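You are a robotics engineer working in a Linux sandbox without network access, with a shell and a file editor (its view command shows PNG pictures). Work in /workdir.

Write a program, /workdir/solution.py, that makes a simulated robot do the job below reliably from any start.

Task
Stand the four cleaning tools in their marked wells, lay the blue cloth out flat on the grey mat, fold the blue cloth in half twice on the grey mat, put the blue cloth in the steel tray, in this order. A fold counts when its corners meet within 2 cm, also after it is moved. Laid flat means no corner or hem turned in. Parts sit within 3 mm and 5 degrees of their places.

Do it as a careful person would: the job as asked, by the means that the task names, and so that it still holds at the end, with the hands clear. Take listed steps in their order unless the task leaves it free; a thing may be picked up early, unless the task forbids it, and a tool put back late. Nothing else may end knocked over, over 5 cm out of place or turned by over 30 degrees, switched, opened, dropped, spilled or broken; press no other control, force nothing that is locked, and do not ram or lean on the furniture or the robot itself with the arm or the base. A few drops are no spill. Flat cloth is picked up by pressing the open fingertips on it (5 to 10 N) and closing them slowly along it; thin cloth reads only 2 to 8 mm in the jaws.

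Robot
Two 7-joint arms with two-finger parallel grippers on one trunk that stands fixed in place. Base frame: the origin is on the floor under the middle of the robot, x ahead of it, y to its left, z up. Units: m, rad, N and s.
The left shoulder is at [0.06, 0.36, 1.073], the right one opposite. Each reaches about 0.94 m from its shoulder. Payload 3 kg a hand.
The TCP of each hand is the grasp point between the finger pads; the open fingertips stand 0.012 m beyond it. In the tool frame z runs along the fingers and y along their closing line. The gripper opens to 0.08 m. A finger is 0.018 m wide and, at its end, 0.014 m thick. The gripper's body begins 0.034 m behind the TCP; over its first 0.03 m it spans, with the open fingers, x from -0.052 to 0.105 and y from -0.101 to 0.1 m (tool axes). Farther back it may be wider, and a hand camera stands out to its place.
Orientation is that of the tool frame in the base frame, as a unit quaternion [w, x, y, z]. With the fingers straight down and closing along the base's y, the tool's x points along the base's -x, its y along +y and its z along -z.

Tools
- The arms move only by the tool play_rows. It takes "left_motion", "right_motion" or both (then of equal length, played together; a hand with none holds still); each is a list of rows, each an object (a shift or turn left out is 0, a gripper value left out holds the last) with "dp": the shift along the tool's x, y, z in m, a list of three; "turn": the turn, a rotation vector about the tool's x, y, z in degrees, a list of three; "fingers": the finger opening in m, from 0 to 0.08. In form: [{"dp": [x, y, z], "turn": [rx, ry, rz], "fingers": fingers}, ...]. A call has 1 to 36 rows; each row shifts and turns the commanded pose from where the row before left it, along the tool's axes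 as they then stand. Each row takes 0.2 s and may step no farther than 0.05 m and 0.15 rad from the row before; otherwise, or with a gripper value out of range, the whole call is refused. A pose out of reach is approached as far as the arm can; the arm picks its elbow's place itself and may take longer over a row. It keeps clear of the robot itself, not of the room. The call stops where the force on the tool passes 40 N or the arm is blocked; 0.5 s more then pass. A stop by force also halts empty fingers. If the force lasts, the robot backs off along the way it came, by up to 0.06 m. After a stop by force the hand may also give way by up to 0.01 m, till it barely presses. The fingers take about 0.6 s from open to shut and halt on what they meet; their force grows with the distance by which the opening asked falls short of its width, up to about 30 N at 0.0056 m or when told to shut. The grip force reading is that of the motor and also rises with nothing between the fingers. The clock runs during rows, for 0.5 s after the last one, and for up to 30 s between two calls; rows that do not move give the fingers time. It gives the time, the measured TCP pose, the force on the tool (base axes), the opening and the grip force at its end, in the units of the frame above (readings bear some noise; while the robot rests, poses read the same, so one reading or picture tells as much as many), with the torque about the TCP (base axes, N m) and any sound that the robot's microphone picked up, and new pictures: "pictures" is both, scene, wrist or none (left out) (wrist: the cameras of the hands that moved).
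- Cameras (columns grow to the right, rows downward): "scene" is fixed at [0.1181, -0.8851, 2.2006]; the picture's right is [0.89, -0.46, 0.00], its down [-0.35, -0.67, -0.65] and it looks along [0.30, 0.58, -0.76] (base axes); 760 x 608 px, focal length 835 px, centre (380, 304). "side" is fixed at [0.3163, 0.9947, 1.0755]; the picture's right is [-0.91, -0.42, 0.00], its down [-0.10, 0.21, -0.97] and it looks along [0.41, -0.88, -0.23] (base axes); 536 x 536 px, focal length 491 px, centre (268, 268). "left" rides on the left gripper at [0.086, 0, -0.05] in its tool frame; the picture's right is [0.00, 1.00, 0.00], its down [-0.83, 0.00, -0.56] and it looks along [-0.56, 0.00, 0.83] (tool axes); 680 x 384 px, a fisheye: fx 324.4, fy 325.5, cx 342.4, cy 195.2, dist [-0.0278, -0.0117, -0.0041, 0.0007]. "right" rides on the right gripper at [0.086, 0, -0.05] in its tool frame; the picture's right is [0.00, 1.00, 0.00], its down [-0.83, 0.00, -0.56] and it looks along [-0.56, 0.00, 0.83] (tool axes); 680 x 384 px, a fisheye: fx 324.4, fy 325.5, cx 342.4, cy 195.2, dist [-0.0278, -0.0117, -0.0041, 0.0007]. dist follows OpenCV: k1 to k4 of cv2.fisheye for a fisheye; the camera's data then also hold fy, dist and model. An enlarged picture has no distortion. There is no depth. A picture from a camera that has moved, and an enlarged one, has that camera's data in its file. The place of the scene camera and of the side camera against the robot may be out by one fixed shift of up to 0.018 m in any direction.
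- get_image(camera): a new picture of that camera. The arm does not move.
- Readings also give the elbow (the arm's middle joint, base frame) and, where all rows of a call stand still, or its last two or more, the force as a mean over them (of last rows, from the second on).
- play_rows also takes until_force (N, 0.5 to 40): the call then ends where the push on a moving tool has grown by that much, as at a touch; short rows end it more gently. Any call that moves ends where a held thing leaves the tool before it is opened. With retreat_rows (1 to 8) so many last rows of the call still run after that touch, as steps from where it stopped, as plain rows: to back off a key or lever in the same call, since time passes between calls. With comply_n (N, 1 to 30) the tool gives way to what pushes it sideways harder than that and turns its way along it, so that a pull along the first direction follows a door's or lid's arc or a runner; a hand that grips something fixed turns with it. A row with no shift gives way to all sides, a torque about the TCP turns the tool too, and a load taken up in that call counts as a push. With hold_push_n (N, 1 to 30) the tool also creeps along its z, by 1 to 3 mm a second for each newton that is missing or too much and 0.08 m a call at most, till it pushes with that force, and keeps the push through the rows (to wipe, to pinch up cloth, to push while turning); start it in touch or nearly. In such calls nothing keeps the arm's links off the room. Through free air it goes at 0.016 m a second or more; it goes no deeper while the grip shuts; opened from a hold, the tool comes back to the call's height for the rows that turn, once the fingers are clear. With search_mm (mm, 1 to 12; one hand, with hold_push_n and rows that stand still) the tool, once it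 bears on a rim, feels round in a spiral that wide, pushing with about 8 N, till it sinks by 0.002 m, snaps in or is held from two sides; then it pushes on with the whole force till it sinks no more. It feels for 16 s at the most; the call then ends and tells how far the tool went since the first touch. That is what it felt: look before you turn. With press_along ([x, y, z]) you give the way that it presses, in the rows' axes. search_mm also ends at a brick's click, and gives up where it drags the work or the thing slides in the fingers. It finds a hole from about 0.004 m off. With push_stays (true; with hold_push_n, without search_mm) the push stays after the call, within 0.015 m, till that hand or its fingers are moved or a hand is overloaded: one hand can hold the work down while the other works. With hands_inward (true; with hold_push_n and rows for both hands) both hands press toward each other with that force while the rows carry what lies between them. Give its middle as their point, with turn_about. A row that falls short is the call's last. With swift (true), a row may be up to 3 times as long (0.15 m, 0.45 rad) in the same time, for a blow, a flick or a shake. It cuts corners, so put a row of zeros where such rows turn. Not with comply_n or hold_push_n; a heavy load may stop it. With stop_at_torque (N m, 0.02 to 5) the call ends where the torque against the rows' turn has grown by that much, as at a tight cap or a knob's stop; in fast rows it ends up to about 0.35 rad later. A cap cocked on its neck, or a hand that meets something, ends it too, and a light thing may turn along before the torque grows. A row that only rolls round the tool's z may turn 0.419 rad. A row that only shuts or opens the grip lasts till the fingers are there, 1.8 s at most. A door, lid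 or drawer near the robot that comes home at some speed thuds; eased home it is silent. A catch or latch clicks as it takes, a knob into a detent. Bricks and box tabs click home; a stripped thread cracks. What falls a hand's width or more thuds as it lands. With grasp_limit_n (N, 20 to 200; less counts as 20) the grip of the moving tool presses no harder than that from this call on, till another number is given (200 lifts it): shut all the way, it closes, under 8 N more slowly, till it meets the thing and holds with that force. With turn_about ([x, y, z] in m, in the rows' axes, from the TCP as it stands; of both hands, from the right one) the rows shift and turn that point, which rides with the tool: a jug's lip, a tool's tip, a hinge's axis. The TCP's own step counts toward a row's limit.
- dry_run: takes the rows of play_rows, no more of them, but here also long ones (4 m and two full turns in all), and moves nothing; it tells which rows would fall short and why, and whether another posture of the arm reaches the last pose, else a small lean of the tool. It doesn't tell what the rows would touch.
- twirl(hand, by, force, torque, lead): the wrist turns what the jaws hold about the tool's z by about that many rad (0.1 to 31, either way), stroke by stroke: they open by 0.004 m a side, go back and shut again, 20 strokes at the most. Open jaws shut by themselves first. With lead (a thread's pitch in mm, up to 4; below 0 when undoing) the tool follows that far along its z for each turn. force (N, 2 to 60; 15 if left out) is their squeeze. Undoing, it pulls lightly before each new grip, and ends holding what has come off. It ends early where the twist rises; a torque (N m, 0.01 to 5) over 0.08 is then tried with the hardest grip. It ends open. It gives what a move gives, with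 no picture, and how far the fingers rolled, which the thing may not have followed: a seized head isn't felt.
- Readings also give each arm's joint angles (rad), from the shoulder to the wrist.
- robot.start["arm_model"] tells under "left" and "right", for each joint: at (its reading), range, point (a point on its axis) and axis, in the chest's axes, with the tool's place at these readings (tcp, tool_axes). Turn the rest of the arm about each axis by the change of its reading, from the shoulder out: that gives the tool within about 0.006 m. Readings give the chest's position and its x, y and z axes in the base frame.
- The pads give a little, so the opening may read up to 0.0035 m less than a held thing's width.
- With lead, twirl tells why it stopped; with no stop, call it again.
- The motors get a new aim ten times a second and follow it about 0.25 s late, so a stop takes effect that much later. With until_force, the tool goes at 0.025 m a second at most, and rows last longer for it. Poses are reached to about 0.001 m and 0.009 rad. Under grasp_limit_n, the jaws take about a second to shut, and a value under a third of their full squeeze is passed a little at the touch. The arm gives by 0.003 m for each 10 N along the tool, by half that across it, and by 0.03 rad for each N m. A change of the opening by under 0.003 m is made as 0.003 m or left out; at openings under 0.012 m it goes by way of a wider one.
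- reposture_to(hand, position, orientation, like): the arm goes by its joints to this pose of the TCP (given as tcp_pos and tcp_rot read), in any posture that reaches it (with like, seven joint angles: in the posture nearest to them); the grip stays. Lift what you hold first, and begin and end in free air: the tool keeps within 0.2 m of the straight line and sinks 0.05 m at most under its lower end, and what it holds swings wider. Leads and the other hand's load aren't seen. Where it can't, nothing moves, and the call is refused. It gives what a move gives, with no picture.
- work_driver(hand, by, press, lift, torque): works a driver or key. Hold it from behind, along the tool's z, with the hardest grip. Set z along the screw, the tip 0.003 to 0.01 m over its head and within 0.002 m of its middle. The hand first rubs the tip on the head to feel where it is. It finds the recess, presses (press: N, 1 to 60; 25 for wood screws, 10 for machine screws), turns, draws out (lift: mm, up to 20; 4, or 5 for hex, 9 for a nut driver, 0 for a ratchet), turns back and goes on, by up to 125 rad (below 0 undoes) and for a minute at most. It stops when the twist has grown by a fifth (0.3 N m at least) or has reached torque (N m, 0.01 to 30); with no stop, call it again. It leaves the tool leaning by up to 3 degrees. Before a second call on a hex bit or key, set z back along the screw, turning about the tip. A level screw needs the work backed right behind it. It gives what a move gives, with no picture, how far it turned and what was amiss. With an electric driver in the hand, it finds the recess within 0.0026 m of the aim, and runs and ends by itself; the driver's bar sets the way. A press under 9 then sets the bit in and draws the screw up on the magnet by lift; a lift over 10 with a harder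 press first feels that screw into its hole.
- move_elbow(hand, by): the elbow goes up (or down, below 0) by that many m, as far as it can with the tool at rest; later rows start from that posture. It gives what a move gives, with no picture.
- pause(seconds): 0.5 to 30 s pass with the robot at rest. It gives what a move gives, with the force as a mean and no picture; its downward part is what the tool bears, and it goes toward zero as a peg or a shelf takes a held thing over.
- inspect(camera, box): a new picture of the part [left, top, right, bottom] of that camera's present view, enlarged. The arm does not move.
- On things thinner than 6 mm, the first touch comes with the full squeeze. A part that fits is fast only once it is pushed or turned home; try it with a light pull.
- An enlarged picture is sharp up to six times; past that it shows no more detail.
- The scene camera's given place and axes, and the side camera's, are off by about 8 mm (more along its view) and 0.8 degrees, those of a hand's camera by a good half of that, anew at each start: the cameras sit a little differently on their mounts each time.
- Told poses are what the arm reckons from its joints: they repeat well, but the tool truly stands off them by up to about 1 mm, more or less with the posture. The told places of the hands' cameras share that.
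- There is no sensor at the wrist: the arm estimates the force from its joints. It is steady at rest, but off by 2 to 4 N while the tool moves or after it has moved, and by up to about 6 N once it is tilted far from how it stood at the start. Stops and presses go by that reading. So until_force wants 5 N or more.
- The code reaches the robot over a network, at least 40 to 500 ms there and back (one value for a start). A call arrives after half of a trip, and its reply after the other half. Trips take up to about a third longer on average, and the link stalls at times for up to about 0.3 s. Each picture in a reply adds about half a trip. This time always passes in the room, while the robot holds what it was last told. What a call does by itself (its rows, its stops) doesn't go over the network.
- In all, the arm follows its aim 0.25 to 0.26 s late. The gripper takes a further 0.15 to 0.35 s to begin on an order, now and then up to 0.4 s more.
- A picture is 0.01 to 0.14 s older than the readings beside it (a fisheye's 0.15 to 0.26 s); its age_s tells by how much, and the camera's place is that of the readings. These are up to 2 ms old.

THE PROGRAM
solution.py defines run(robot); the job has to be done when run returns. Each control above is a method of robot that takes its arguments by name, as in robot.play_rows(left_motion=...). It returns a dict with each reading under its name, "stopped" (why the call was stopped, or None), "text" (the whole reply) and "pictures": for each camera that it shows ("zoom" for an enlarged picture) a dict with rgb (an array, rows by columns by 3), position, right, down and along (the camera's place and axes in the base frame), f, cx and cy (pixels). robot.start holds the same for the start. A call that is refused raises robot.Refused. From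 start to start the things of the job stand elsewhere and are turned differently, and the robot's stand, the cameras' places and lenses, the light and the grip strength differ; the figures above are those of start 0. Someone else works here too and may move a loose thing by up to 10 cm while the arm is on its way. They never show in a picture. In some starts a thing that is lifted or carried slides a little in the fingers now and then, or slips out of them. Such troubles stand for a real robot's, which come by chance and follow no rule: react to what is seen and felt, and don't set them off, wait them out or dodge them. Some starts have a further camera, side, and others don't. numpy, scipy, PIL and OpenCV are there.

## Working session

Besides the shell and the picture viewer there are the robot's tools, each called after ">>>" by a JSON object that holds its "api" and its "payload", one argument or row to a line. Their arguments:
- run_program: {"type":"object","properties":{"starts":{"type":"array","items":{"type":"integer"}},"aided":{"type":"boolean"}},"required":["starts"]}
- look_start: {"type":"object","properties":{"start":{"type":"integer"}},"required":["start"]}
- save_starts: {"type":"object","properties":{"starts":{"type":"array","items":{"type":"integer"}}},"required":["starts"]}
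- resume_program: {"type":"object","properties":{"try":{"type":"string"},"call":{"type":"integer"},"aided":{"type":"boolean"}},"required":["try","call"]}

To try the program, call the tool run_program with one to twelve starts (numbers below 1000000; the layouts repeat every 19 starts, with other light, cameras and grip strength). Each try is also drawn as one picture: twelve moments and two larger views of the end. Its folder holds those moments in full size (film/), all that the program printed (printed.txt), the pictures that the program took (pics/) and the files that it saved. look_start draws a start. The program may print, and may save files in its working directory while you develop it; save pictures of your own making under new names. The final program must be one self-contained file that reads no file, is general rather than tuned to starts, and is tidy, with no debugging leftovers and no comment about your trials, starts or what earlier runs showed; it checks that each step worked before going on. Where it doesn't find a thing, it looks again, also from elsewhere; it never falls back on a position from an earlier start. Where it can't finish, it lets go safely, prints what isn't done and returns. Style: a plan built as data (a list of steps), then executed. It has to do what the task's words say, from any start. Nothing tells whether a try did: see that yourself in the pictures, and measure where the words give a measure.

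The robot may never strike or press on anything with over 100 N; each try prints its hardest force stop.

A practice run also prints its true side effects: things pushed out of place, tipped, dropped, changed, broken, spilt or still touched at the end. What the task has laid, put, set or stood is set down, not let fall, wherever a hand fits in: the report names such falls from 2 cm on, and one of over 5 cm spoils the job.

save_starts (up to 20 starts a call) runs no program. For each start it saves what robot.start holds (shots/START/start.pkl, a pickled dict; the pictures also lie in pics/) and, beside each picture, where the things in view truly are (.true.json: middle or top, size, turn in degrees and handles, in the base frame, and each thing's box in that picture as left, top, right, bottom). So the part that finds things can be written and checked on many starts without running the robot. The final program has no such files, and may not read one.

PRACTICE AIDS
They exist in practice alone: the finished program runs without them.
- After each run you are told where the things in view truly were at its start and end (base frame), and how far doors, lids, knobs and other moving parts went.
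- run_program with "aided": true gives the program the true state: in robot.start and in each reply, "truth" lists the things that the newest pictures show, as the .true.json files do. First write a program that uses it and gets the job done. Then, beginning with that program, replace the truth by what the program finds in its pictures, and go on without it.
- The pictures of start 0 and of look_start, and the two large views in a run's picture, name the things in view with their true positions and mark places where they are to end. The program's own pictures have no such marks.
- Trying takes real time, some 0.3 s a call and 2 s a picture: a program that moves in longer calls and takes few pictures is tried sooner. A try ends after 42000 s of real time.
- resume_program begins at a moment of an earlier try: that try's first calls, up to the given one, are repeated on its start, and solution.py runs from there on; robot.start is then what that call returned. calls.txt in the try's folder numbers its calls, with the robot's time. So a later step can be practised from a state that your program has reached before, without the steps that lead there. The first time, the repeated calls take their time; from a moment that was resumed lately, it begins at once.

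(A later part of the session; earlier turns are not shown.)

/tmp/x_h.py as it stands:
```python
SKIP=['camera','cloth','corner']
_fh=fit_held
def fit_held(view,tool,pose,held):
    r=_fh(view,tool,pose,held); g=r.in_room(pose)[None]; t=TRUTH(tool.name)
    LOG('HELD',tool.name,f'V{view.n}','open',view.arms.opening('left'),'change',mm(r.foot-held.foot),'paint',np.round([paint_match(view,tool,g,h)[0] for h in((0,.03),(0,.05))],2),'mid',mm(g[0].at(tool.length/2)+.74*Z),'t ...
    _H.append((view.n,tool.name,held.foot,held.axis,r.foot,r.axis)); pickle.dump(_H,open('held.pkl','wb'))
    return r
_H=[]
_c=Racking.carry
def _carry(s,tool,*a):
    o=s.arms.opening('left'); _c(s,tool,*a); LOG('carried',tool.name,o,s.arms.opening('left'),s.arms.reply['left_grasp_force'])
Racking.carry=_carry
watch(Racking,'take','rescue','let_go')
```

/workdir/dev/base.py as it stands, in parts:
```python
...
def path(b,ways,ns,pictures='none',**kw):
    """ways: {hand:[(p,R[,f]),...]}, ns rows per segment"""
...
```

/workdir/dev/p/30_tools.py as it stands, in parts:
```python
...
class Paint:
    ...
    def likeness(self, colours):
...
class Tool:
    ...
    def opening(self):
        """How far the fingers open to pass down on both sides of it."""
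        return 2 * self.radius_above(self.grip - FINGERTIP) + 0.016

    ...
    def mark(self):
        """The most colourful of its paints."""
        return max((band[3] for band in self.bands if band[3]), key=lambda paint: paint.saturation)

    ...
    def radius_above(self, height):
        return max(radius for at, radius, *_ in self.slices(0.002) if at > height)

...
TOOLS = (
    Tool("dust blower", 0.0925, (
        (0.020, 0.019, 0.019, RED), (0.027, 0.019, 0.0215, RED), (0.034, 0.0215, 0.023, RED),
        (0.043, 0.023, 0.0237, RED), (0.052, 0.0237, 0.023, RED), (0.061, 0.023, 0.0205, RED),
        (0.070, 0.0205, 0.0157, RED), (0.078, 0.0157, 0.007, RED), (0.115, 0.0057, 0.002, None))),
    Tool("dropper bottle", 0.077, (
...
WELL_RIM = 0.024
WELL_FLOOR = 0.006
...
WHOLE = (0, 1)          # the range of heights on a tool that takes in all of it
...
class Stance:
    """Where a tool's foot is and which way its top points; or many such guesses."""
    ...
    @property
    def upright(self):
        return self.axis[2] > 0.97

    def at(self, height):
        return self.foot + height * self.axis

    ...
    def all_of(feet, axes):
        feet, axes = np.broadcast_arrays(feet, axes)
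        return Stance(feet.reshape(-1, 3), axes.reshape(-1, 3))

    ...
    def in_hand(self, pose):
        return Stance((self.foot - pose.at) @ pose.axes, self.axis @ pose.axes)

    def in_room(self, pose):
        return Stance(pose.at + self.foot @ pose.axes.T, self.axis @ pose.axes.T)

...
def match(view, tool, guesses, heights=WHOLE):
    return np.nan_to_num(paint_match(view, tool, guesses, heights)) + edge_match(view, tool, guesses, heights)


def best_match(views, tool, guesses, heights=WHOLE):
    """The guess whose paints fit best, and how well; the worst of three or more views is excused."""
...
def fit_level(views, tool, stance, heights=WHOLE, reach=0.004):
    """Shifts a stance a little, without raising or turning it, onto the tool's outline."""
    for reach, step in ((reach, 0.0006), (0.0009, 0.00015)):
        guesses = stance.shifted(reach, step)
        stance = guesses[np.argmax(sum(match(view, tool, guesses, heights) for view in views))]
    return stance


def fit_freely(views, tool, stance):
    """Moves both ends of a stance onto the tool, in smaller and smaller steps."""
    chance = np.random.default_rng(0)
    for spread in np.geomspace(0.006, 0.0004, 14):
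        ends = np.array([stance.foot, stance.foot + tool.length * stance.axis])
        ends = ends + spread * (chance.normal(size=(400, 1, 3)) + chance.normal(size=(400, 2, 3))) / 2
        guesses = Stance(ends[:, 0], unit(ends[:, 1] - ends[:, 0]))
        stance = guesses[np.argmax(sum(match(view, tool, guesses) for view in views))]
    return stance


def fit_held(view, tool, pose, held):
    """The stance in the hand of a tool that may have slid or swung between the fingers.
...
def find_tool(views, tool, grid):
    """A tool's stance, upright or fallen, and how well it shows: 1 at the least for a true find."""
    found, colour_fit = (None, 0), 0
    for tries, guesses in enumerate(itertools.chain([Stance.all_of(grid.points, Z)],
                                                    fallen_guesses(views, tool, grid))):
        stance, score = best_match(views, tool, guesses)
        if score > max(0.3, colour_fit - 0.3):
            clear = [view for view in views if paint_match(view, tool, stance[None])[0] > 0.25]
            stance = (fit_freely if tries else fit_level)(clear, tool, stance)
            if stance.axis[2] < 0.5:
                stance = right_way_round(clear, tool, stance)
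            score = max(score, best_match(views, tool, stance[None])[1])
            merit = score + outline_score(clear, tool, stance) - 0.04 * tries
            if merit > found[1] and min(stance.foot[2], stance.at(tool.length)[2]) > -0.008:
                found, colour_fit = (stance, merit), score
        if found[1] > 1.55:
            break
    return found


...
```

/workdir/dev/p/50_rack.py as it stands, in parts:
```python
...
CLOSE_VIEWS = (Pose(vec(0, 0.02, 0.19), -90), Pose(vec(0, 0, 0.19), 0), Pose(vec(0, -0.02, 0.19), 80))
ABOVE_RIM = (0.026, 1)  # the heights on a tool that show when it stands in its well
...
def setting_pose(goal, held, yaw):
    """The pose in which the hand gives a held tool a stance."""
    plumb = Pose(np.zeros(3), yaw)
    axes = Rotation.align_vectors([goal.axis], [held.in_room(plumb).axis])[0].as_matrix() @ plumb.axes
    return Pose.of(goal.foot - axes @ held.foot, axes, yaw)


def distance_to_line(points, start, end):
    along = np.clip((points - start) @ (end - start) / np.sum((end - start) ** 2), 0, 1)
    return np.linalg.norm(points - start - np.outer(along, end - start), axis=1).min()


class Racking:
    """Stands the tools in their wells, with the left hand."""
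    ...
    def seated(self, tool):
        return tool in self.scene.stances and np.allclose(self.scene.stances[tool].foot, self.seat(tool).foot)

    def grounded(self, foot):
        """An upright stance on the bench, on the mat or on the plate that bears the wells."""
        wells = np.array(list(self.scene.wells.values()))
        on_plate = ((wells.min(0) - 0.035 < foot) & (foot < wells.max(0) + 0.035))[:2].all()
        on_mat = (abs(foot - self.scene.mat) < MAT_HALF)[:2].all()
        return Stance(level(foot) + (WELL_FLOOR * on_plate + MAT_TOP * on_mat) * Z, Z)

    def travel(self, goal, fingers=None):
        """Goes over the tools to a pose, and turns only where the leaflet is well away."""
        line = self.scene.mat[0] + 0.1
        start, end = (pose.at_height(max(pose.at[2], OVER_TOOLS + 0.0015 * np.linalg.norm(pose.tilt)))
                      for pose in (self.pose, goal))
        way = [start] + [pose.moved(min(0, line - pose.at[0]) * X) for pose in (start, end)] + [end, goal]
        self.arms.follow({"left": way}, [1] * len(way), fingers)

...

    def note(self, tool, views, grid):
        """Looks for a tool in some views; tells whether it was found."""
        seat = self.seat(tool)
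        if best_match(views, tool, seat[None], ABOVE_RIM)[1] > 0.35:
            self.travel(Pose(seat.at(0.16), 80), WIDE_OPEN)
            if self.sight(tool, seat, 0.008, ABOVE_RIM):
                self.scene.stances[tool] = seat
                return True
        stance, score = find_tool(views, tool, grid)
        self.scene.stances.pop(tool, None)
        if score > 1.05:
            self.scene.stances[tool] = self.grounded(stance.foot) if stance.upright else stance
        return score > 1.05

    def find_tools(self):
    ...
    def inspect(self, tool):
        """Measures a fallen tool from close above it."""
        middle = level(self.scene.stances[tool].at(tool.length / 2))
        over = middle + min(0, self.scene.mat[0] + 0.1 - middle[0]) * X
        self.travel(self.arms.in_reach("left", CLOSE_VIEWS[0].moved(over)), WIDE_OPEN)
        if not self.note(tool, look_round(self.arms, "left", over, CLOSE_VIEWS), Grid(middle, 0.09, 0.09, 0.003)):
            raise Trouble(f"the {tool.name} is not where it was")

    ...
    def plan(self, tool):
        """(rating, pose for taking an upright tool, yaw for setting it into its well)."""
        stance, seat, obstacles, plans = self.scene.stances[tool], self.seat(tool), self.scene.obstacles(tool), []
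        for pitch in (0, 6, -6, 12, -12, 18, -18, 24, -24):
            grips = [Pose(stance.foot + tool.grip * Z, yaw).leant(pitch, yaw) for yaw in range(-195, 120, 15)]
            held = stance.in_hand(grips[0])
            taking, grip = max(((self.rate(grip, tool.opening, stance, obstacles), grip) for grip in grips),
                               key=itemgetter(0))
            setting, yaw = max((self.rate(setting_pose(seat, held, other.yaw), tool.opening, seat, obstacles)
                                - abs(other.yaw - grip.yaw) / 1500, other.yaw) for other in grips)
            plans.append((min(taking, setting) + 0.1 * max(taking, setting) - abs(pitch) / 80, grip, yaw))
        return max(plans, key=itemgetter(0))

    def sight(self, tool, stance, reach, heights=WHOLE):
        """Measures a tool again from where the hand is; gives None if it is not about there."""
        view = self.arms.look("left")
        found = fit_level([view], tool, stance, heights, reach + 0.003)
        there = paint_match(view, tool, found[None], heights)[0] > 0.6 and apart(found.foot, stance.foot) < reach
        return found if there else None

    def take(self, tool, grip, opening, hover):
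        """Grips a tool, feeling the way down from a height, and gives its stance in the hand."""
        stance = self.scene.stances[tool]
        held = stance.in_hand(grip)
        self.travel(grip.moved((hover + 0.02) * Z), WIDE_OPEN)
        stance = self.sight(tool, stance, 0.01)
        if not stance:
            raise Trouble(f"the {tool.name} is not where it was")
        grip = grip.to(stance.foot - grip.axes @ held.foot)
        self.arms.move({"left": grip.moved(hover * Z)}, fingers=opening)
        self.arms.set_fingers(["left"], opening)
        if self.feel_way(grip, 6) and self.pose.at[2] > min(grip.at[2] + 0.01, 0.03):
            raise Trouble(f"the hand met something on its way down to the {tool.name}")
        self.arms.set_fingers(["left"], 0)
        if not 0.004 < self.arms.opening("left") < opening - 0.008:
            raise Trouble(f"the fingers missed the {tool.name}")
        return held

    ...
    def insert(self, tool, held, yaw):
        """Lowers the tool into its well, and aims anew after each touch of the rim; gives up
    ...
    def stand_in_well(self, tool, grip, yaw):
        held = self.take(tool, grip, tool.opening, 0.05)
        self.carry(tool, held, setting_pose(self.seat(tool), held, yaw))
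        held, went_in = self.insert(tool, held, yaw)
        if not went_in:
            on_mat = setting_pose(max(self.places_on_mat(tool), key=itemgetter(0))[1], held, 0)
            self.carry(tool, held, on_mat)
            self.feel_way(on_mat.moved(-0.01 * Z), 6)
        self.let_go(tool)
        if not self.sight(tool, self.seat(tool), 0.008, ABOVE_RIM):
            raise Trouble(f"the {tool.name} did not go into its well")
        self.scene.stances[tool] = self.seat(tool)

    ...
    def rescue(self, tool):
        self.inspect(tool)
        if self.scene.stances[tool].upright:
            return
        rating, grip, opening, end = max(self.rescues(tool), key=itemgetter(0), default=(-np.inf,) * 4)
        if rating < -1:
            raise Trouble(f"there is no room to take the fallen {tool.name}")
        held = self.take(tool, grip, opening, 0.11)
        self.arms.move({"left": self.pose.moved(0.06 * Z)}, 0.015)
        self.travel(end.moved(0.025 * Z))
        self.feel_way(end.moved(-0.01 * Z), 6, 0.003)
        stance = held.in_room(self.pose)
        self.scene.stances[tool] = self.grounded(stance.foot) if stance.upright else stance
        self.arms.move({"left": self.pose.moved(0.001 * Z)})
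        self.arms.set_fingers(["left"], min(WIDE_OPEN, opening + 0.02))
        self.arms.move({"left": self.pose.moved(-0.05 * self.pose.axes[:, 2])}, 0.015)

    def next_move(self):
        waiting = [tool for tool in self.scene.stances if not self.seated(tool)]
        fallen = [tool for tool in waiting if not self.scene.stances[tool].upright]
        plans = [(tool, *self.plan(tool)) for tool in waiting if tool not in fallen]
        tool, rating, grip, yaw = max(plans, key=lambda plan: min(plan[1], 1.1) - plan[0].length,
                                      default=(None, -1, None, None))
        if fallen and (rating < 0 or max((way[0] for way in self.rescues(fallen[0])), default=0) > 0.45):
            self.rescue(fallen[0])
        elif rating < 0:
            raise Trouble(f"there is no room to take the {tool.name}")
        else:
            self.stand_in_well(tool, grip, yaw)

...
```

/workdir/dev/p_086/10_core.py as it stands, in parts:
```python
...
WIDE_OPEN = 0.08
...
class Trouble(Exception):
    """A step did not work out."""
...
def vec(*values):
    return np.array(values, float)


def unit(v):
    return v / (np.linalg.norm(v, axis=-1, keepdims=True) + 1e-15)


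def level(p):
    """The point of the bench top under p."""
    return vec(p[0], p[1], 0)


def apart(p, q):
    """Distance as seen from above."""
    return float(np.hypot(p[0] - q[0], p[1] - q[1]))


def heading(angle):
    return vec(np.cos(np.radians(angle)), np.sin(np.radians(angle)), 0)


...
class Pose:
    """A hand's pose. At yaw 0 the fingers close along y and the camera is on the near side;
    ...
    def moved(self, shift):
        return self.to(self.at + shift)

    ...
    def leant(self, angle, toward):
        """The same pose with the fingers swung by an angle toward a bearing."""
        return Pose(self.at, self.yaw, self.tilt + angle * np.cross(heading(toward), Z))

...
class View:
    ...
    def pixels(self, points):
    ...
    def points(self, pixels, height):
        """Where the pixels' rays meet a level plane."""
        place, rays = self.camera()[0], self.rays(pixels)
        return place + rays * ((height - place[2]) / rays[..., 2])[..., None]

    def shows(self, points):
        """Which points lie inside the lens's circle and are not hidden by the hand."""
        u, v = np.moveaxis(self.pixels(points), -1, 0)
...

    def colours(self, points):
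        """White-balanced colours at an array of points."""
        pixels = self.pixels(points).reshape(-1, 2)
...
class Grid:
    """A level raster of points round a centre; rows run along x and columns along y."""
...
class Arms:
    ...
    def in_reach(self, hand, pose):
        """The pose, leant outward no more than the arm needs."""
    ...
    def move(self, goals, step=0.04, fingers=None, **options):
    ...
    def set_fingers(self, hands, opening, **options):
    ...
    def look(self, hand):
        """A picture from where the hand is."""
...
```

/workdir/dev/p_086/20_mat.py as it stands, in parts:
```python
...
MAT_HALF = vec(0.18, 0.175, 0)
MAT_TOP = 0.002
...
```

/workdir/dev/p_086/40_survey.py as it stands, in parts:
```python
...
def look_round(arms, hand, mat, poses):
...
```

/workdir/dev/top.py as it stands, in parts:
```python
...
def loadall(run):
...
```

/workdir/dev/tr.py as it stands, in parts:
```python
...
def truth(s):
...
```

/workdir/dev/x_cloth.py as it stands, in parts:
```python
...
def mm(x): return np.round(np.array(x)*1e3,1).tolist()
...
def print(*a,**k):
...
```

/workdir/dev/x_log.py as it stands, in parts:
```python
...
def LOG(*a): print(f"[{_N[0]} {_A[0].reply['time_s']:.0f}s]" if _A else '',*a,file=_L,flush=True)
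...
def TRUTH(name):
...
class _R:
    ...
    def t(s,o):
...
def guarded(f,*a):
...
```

```bash
cd /workdir; cat dev/off.py; cd dev; cat > /tmp/w1.py <<'E'
import sys; sys.path.insert(0,'/workdir/dev')
from top import *
V=loadall('090_start2001'); ims=[]
for n in (36,38,40,42):
    v=V[n][0]; p=v.pixels(vec(0.807,0.335,0.055)).astype(int); r=70 if n!=42 else 130
    im=np.pad(v.rgb,((200,200),(200,200),(0,0)))[p[1]+200-r:p[1]+200+r,p[0]+200-r:p[0]+200+r]
    ims.append(cv2.resize(im,(400,400),interpolation=cv2.INTER_CUBIC))
cv2.imwrite('/workdir/dev/o.jpg',np.hstack(ims)[...,::-1].clip(0,255))
E
python3 /tmp/w1.py
```

```text
import glob,pickle,sys,numpy as np,cv2
np.set_printoptions(precision=4,suppress=True,linewidth=170)
for _f in sorted(glob.glob('/workdir/dev/p/*.py')): exec(compile(open(_f).read(),_f,'exec'))
class FR:
    def __init__(s,start): s.start=start
def mkview(a,hand,pic,axes):
    v=View.__new__(View); v.arms,v.hand,v.picture,v.tool_axes=a,hand,pic,axes; v.rgb=np.asarray(pic['rgb'],np.float32); return v
def load029(s):
    out,truth=pickle.load(open(f'/workdir/runs/029_start{s}/views.pkl','rb'))
    a=Arms(FR({})); return a,[mkview(a,h,p,ax) for t,h,p,ax,tx,j in out],{t['name']:t for t in truth},out
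def show(ims,cols=3,path='/workdir/dev/o.jpg'):
    ims=[np.clip(i,0,255).astype(np.uint8) for i in ims]; ims=[i if i.ndim==3 else np.dstack([i]*3) for i in ims]
    h=max(i.shape[0] for i in ims); w=max(i.shape[1] for i in ims); R=(len(ims)+cols-1)//cols
    o=np.zeros((R*(h+2),cols*(w+2),3),np.uint8)
    for k,i in enumerate(ims): o[k//cols*(h+2):k//cols*(h+2)+i.shape[0],k%cols*(w+2):k%cols*(w+2)+i.shape[1]]=i
    cv2.imwrite(path,o[...,::-1],[1,88])
S029=[1,4,5,6,9,12,15,18]
def cal029(s):
    a,V,T,out=load029(s); m=find_mat(V[:1])
    m=calibrate(a,'left',[v for v in V[1:] if v.hand=='left'],m,0.03); calibrate(a,'right',[v for v in V[1:] if v.hand=='right'],m,0.0007)
    return a,V,T,m
def loadrun(run):
    """views of a logged run, by call number"""
    import json,os
    out={}; files=[]
    for f in sorted(glob.glob(f'/workdir/runs/{run}/pics/*.json')):
        if f.endswith('.true.json'): continue
        j=json.load(open(f)); files.append([f[:-5]+'.png',np.r_[j['position'],j['along'],j['f']/1000]])
    for d in pickle.load(open(f'/workdir/runs/{run}/views.pkl','rb')):
        key=np.r_[d['pic']['position'],d['pic']['along'],d['pic']['f']/1000]
        c=[f for f in files if abs(f[1]-key).max()<1e-5]
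        if not c or not os.path.exists(c[0][0]): continue
        files=[f for f in files if f is not c[0]]
        a=Arms(FR({})); a.mount=d['mount']; a.grey=d['grey']; a.bench_height=d['bench']
        v=mkview(a,d['hand'],{**d['pic'],'rgb':cv2.imread(c[0][0])[...,::-1]},d['axes']); v.pose=Pose.of(d['at'],d['axes'],d['yaw']); v.truth=d['truth']; v.opening=d['opening']; v.n=d['n']; v.file=c[0][0]; out[d['n']]=v
    return out[ WARN:0@3.041] global loadsave.cpp:1063 imwrite_ Unsupported depth image for selected encoder is fallbacked to CV_8U.
```

View /workdir/dev/o.jpg

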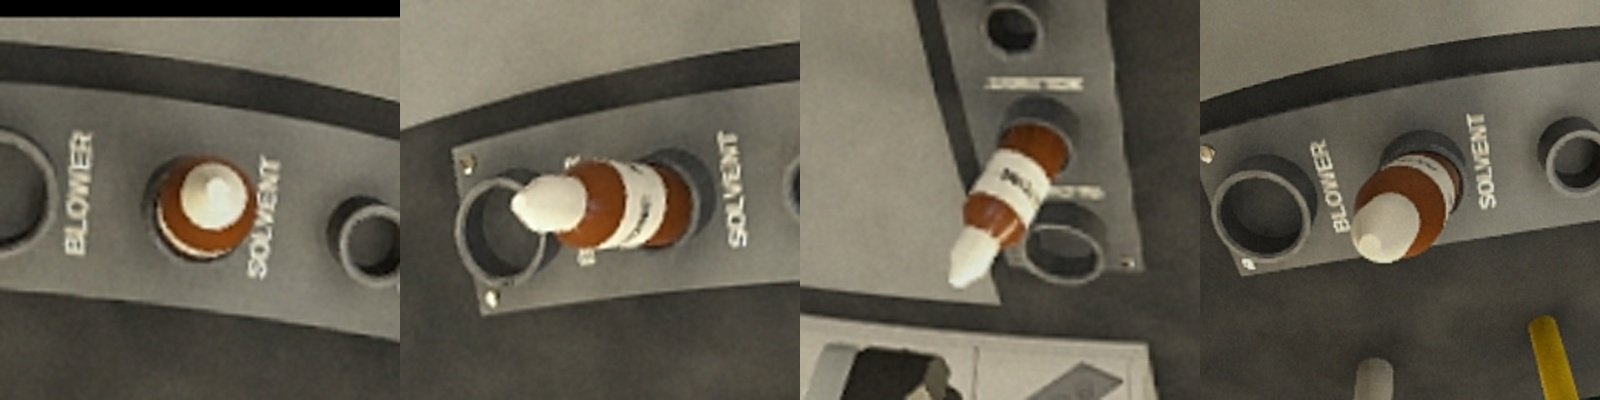

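```bash
cd /workdir/dev; cat > /tmp/w2.py <<'E'
import sys,time; sys.path.insert(0,'/workdir/dev')
import top
from top import *
import off
V=loadall('090_start2001'); print(sorted(V)[:70])
mat=vec(0.768,0.115,0)
def fg(views, tool, grid):
    shown = np.mean([tool.mark.likeness(view.colours(grid.points + 0.012 * Z)) * view.shows(grid.points)
                     for view in views], 0)
    nearby = grid.points[cv2.dilate(shown, np.ones((25, 25))) > min(0.3, 0.9 * shown.max())]
    for slope in np.radians([0, 20, -20, 75, 50]):
        axes = np.array([np.cos(slope) * heading(angle) + np.sin(slope) * Z for angle in range(0, 360, 12)])
        height = tool.radius_above(0) * np.cos(slope) + tool.length / 2 * abs(np.sin(slope))
        middles = nearby[::len(nearby) // 2000 + 1, None] + height * Z
        yield Stance.all_of(middles - tool.length / 2 * axes, axes)
off.fallen_guesses=fg
ks=sorted(V)
for grp in ([36,38,40],[36,38,40,45,47,49],[98,100,102],[k for k in ks if 179<=k<=186]):
    vs=[V[n][0] for n in grp]
    for tool in TOOLS:
        t0=time.time(); s,sc=off.find_tool(vs,tool,Grid(mat+vec(0.05,0.33,0),0.3,0.18,0.004)); T=vs[-1].truth[tool.name]
        print(grp,tool.name,round(sc,2),s and (s.at(tool.length/2)+.74*Z),s and round(np.degrees(np.arccos(s.axis[2])),1),T['centre'],T['tilt'],round(time.time()-t0,1))
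E
python3 /tmp/w2.py
```

```text
[4, 6, 8, 10, 12, 14, 17, 19, 21, 23, 30, 36, 38, 40, 42, 45, 47, 49, 52, 54, 56, 58, 60, 62, 69, 71, 77, 79, 86, 93, 98, 100, 102, 104, 107, 109, 111, 114, 116, 118, 120, 122, 125, 127, 129, 132, 144, 151, 153, 159, 161, 168, 170, 176, 181, 183, 185, 187, 190, 192, 194, 197, 199, 201, 203, 205, 209, 211, 213, 215]
[36, 38, 40] dust blower 1.85 [0.5773 0.4608 0.7975] 0.0 [0.578, 0.46, 0.797] 0 0.7
[36, 38, 40] dropper bottle 1.45 [0.8058 0.3337 0.7995] 15.9 [0.807, 0.335, 0.798] 17 18.4
[36, 38, 40] swab tube 1.86 [0.854  0.4704 0.789 ] 0.0 [0.854, 0.47, 0.789] 0 0.8
[36, 38, 40] lens brush 1.8 [0.752  0.4551 0.7915] 0.0 [0.752, 0.453, 0.791] 0 0.5
[36, 38, 40, 45, 47, 49] dust blower 1.84 [0.5774 0.4608 0.7975] 0.0 [0.578, 0.46, 0.797] 0 1.3
[36, 38, 40, 45, 47, 49] dropper bottle 1.47 [0.806  0.3339 0.7983] 15.2 [0.807, 0.335, 0.798] 17 34.2
[36, 38, 40, 45, 47, 49] swab tube 1.81 [0.854  0.4704 0.789 ] 0.0 [0.854, 0.47, 0.789] 0 1.1
[36, 38, 40, 45, 47, 49] lens brush 1.76 [0.7521 0.4537 0.7915] 0.0 [0.752, 0.453, 0.791] 0 0.7
[98, 100, 102] dust blower 1.86 [0.5775 0.4608 0.7975] 0.0 [0.578, 0.46, 0.797] 0 0.5
[98, 100, 102] dropper bottle 1.1 [0.8142 0.3377 0.7833] 18.3 [0.807, 0.335, 0.798] 17 16.8
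[98, 100, 102] swab tube 1.41 [0.7342 0.3458 0.7936] 0.5 [0.734, 0.345, 0.795] 0 9.0
[98, 100, 102] lens brush 0 None None [0.701, 0.11, 0.75] 90 2.7
[181, 183, 185] dust blower 1.36 [0.8809 0.3486 0.7975] 0.0 [0.876, 0.346, 0.803] 0 8.7
[181, 183, 185] dropper bottle 1.44 [0.8056 0.3341 0.7989] 15.4 [0.807, 0.335, 0.798] 17 13.5
[181, 183, 185] swab tube 1.38 [0.7335 0.3452 0.7944] 1.0 [0.734, 0.345, 0.795] 0 9.2
[181, 183, 185] lens brush 1.54 [0.6697 0.3412 0.8106] 5.6 [0.672, 0.345, 0.798] 0 10.4
```

```bash
cd /workdir; cp -r dev/p dev/p_090; python3 - <<'E'
def sub(f,pairs):
    s=open(f).read()
    for a,b in pairs:
        assert s.count(a)==1,(f,a,s.count(a))
        s=s.replace(a,b)
    open(f,'w').write(s)
sub('dev/p/30_tools.py',[
('''    def upright(self):
        return self.axis[2] > 0.97
''','''    def standing(self):
        """Upright, or leaning so little that it can be taken from above."""
        return self.axis[2] > 0.8
'''),
('def fit_freely(views, tool, stance):','def fit_freely(views, tool, stance, heights=WHOLE):'),
('''        stance = guesses[np.argmax(sum(match(view, tool, guesses) for view in views))]
    return stance


def fit_held''','''        stance = guesses[np.argmax(sum(match(view, tool, guesses, heights) for view in views))]
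    return stance


def fit_held'''),
])
sub('dev/p/50_rack.py',[
('''    def grounded(self, foot):
        """An upright stance on the bench, on the mat or on the plate that bears the wells."""
        wells = np.array(list(self.scene.wells.values()))
        on_plate = ((wells.min(0) - 0.035 < foot) & (foot < wells.max(0) + 0.035))[:2].all()
        on_mat = (abs(foot - self.scene.mat) < MAT_HALF)[:2].all()
        return Stance(level(foot) + (WELL_FLOOR * on_plate + MAT_TOP * on_mat) * Z, Z)
''','''    def settled(self, stance):
        """A stance that is about upright, set on the bench, the mat or the plate that bears the wells."""
        wells, foot = np.array(list(self.scene.wells.values())), stance.foot
        on_plate = ((wells.min(0) - 0.035 < foot) & (foot < wells.max(0) + 0.035))[:2].all()
        on_mat = (abs(foot - self.scene.mat) < MAT_HALF)[:2].all()
        ground = WELL_FLOOR * on_plate + MAT_TOP * on_mat
        return Stance(level(foot) + ground * Z, Z) if stance.axis[2] > 0.97 else stance
'''),
('''    def note(self, tool, views, grid):
        """Looks for a tool in some views; tells whether it was found."""
        seat = self.seat(tool)
        if best_match(views, tool, seat[None], ABOVE_RIM)[1] > 0.35:
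            self.travel(Pose(seat.at(0.16), 80), WIDE_OPEN)
            if self.sight(tool, seat, 0.008, ABOVE_RIM):
                self.scene.stances[tool] = seat
                return True
        stance, score = find_tool(views, tool, grid)
        self.scene.stances.pop(tool, None)
        if score > 1.05:
            self.scene.stances[tool] = self.grounded(stance.foot) if stance.upright else stance
        return score > 1.05
''','''    def look_closely(self, spot):
        over = level(spot) + min(0, self.scene.mat[0] + 0.1 - spot[0]) * X
        self.travel(self.arms.in_reach("left", CLOSE_VIEWS[0].moved(over)), WIDE_OPEN)
        return look_round(self.arms, "left", over, CLOSE_VIEWS)

    def find_in_wells(self, tool, views):
        """The stance of a tool that has dropped into a well, where it may be stuck at a lean; or None."""
        mouths = np.array(list(self.scene.wells.values()))[:, None, None] + WELL_RIM * Z
        axes = unit(Grid(Z, 0.6, 0.6, 0.05).points)
        guesses = Stance.all_of(mouths - 0.014 * axes, axes)
        stance, score = best_match(views, tool, guesses, ABOVE_RIM)
        if score < 0.5:
            return None
        views = self.look_closely(stance.foot)
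        stance = fit_freely(views, tool, best_match(views, tool, guesses, ABOVE_RIM)[0], ABOVE_RIM)
        if best_match(views, tool, stance[None], ABOVE_RIM)[1] < 0.7:
            return None
        seat = self.seat(tool)
        return seat if apart(stance.at(0.06), seat.foot) < 0.004 else stance

    def note(self, tool, views, grid):
        """Looks for a tool in some views; tells whether it was found."""
        self.scene.stances.pop(tool, None)
        in_well = self.find_in_wells(tool, views)
        stance, score = (in_well, np.inf) if in_well else find_tool(views, tool, grid)
        if score > 1.05:
            self.scene.stances[tool] = in_well or self.settled(stance)
        return score > 1.05
'''),
('''        over = middle + min(0, self.scene.mat[0] + 0.1 - middle[0]) * X
        self.travel(self.arms.in_reach("left", CLOSE_VIEWS[0].moved(over)), WIDE_OPEN)
        if not self.note(tool, look_round(self.arms, "left", over, CLOSE_VIEWS), Grid(middle, 0.09, 0.09, 0.003)):
''','''        if not self.note(tool, self.look_closely(middle), Grid(middle, 0.09, 0.09, 0.003)):
'''),
('''        """(rating, pose for taking an upright tool, yaw for setting it into its well)."""''',
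 '''        """(rating, pose for taking a standing tool, yaw for setting it into its well)."""'''),
('''            grips = [Pose(stance.foot + tool.grip * Z, yaw).leant(pitch, yaw) for yaw in range(-195, 120, 15)]
            held = stance.in_hand(grips[0])
''','''            held = Stance(-tool.grip * Z, Z).in_hand(Pose(np.zeros(3), 0).leant(pitch, 0))
            grips = [setting_pose(stance, held, yaw) for yaw in range(-195, 120, 15)]
'''),
('''    def sight(self, tool, stance, reach, heights=WHOLE):
        """Measures a tool again from where the hand is; gives None if it is not about there."""
        view = self.arms.look("left")
''','''    def sight(self, tool, stance, reach):
        """Measures a tool again from where the hand is; gives None if it is not about there."""
        view = self.arms.look("left")
        heights = ABOVE_RIM if any(apart(stance.foot, well) < 0.02 for well in self.scene.wells.values()) else WHOLE
'''),
('''        """Grips a tool, feeling the way down from a height, and gives its stance in the hand."""''',
 '''        """Grips a tool, feeling the way down from a place over it, and gives its stance in the hand."""'''),
('self.travel(grip.moved((hover + 0.02) * Z), WIDE_OPEN)','self.travel(grip.moved(hover + 0.02 * Z), WIDE_OPEN)'),
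('grip.moved(hover * Z)}','grip.moved(hover)}'),
('self.take(tool, grip, tool.opening, 0.05)','self.take(tool, grip, tool.opening, 0.05 * self.scene.stances[tool].axis)'),
('self.sight(tool, self.seat(tool), 0.008, ABOVE_RIM)','self.sight(tool, self.seat(tool), 0.008)'),
('''        if self.scene.stances[tool].upright:
            return''','''        if self.scene.stances[tool].standing:
            return'''),
('self.take(tool, grip, opening, 0.11)','self.take(tool, grip, opening, 0.11 * Z)'),
('''        stance = held.in_room(self.pose)
        self.scene.stances[tool] = self.grounded(stance.foot) if stance.upright else stance
''','''        self.scene.stances[tool] = self.settled(held.in_room(self.pose))
'''),
('if not self.scene.stances[tool].upright]','if not self.scene.stances[tool].standing]'),
])
E
grep -n "upright\b" dev/p/*.py | grep -v '"""' | head; cat > /tmp/w3.py <<'E'
import sys,time; sys.path.insert(0,'/workdir/dev')
from top import *
import os
axes = unit(Grid(Z, 0.6, 0.6, 0.05).points)
def G(mat):
    W=np.array([mat+vec(x,0.23,0) for x in(0.1075,0.0335,-0.034,-0.0955)])
    return Stance.all_of(W[:,None,None]+WELL_RIM*Z-0.014*axes,axes)
for d in sorted(glob.glob('/workdir/runs/089_start*')+glob.glob('/workdir/runs/090_start*')):
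    V=loadall(d.split('/')[-1]); ks=sorted(V); vs=[V[n][0] for n in ks[6:9]]
    mat=level(np.array(vs[-1].truth['grey mat']['top']))
    print(d[-12:],[round(best_match(vs,t,G(mat),ABOVE_RIM)[1],2) for t in TOOLS])
V=loadall('090_start2001'); mat=vec(0.768,0.115,0)
for grp in ([36,38,40],[98,100,102],[181,183,185],[42,36,38],[104,98,100]):
    vs=[V[n][0] for n in grp]
    for tool in TOOLS:
        s,sc=best_match(vs,tool,G(mat),ABOVE_RIM); T=vs[-1].truth[tool.name]
        if sc<.3: continue
        s=fit_freely(vs,tool,s,ABOVE_RIM)
        print(grp,tool.name,round(sc,2),round(best_match(vs,tool,s[None],ABOVE_RIM)[1],2),(s.at(tool.length/2)+.74*Z),round(np.degrees(np.arccos(s.axis[2])),1),T['centre'],T['tilt'])
E
python3 /tmp/w3.py
```

```text
89_start1000 [np.float64(0.05), np.float64(0.11), np.float64(0.08), np.float64(0.05)]
089_start163 [np.float64(0.09), np.float64(0.11), np.float64(0.08), np.float64(0.05)]
89_start2001 [np.float64(0.05), np.float64(0.11), np.float64(0.08), np.float64(0.05)]
089_start206 [np.float64(0.05), np.float64(0.11), np.float64(0.08), np.float64(0.05)]
089_start208 [np.float64(0.12), np.float64(0.11), np.float64(0.08), np.float64(0.05)]
089_start212 [np.float64(0.05), np.float64(0.11), np.float64(0.08), np.float64(0.05)]
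089_start224 [np.float64(0.05), np.float64(0.11), np.float64(0.08), np.float64(0.05)]
089_start235 [np.float64(0.05), np.float64(0.11), np.float64(0.08), np.float64(0.05)]
089_start237 [np.float64(0.05), np.float64(0.11), np.float64(0.08), np.float64(0.05)]
/089_start57 [np.float64(0.05), np.float64(0.11), np.float64(0.08), np.float64(0.05)]
/089_start75 [np.float64(0.15), np.float64(0.11), np.float64(0.08), np.float64(0.05)]
/089_start84 [np.float64(0.05), np.float64(0.11), np.float64(0.08), np.float64(0.05)]
s/090_start1 [np.float64(0.05), np.float64(0.11), np.float64(0.08), np.float64(0.05)]
s/090_start2 [np.float64(0.05), np.float64(0.11), np.float64(0.08), np.float64(0.05)]
90_start2001 [np.float64(0.05), np.float64(0.11), np.float64(0.08), np.float64(0.05)]
s/090_start3 [np.float64(0.05), np.float64(0.1), np.float64(0.08), np.float64(0.05)]
s/090_start4 [np.float64(0.05), np.float64(0.34), np.float64(0.08), np.float64(0.05)]
s/090_start5 [np.float64(0.05), np.float64(0.11), np.float64(0.08), np.float64(0.05)]
s/090_start7 [np.float64(0.05), np.float64(0.11), np.float64(0.08), np.float64(0.05)]
s/090_start8 [np.float64(0.05), np.float64(0.11), np.float64(0.08), np.float64(0.05)]
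[36, 38, 40] dropper bottle 0.88 0.99 [0.8054 0.3357 0.7962] 20.6 [0.807, 0.335, 0.798] 17
[98, 100, 102] dropper bottle 0.88 1.0 [0.8058 0.3357 0.7974] 18.1 [0.807, 0.335, 0.798] 17
[98, 100, 102] swab tube 0.93 0.95 [0.7344 0.3457 0.7952] 1.8 [0.734, 0.345, 0.795] 0
[181, 183, 185] dust blower 1.05 0.99 [0.8756 0.3468 0.8043] 0.8 [0.876, 0.346, 0.803] 0
[181, 183, 185] dropper bottle 0.89 1.0 [0.8057 0.3357 0.7965] 18.7 [0.807, 0.335, 0.798] 17
[181, 183, 185] swab tube 0.89 0.93 [0.7332 0.3451 0.7946] 0.9 [0.734, 0.345, 0.795] 0
[181, 183, 185] lens brush 1.03 1.03 [0.6712 0.3468 0.8003] 2.8 [0.672, 0.345, 0.798] 0
[42, 36, 38] dropper bottle 1.0 1.01 [0.806  0.3348 0.7987] 17.1 [0.807, 0.335, 0.798] 17
[104, 98, 100] dropper bottle 0.99 1.01 [0.8062 0.3349 0.798 ] 16.8 [0.807, 0.335, 0.798] 17
[104, 98, 100] swab tube 0.96 0.99 [0.7334 0.345  0.7963] 0.5 [0.734, 0.345, 0.795] 0
```

```bash
cd /workdir; cat > /tmp/sub.py <<'E'
def sub(f,pairs):
    f='/workdir/dev/p/'+f; s=open(f).read()
    for a,b in pairs:
        assert s.count(a)==1,(f,a,s.count(a))
        s=s.replace(a,b)
    open(f,'w').write(s)
E
python3 - <<'E'
import sys; sys.path.insert(0,'/tmp'); from sub import sub
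sub('30_tools.py',[
('''    """A tool's stance, upright or fallen, and how well it shows: 1 at the least for a true find."""
    found, colour_fit = (None, 0), 0
''','''    """A tool's stance, upright or fallen; or None."""
    found, best, colour_fit = None, 0, 0
'''),
('''            if merit > found[1] and min(stance.foot[2], stance.at(tool.length)[2]) > -0.008:
                found, colour_fit = (stance, merit), score
        if found[1] > 1.55:
            break
    return found
''','''            if merit > best and min(stance.foot[2], stance.at(tool.length)[2]) > -0.008:
                found, best, colour_fit = stance, merit, score
        if best > 1.55:
            break
    return found if best > 1.05 else None
''')])
sub('50_rack.py',[
('''        stance, score = (in_well, np.inf) if in_well else find_tool(views, tool, grid)
        if score > 1.05:
            self.scene.stances[tool] = in_well or self.settled(stance)
        return score > 1.05
''','''        stance = in_well or find_tool(views, tool, grid)
        if stance:
            self.scene.stances[tool] = in_well or self.settled(stance)
        return stance is not None
'''),
('''        for pitch in (0, 6, -6, 12, -12, 18, -18, 24, -24):
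''','''        if distance_to_line(obstacles, seat.at(0.02), seat.at(tool.length)) < tool.foot_radius + 0.002:
            return -np.inf, None, None      # another tool blocks its well
        for pitch in (0, 6, -6, 12, -12, 18, -18, 24, -24):
''')])
E
cat > /tmp/x_drop.py <<'EOF'
_rng=[]; _todo=[]
_ins=Racking.insert
def _insert(s,tool,held,yaw):
    if not _rng:
        _rng.append(np.random.default_rng(int(s.arms.robot.start['left_tcp_pos'][0]*1e4)+SEED))
        _todo.extend(_rng[0].choice([t.name for t in TOOLS],2,replace=False))
    if tool.name in _todo:
        _todo.remove(tool.name); r=_rng[0]; off=r.uniform(*OFF)*heading(r.uniform(0,360))
        s.arms.move({'left':setting_pose(s.seat(tool),held,yaw).moved(0.032*Z+off)},0.015)
        s.arms.set_fingers(['left'],s.arms.opening('left')+0.006)
        LOG('DROPPED',tool.name,mm(off))
        raise Trouble('dropped '+tool.name)
    return _ins(s,tool,held,yaw)
Racking.insert=_insert
SEED=0; OFF=(0.002,0.012)
_nt=Racking.note
def _note2(s,tool,views,grid):
    r=_nt(s,tool,views,grid); st=s.scene.stances.get(tool); t=TRUTH(tool.name)
    LOG('note',tool.name,len(views),r and (mm(st.at(tool.length/2)+.74*Z),int(np.degrees(np.arccos(st.axis[2]))),s.seated(tool)),'true',t and (mm(t['centre']),t['tilt']))
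    return r
Racking.note=_note2
def run(robot): guarded(_run,robot)
EOF
dev/build.sh dev/x_log.py dev/x_cloth.py /tmp/x_h.py /tmp/x_drop.py
```

```text
1876 lines
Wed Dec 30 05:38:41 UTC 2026
```

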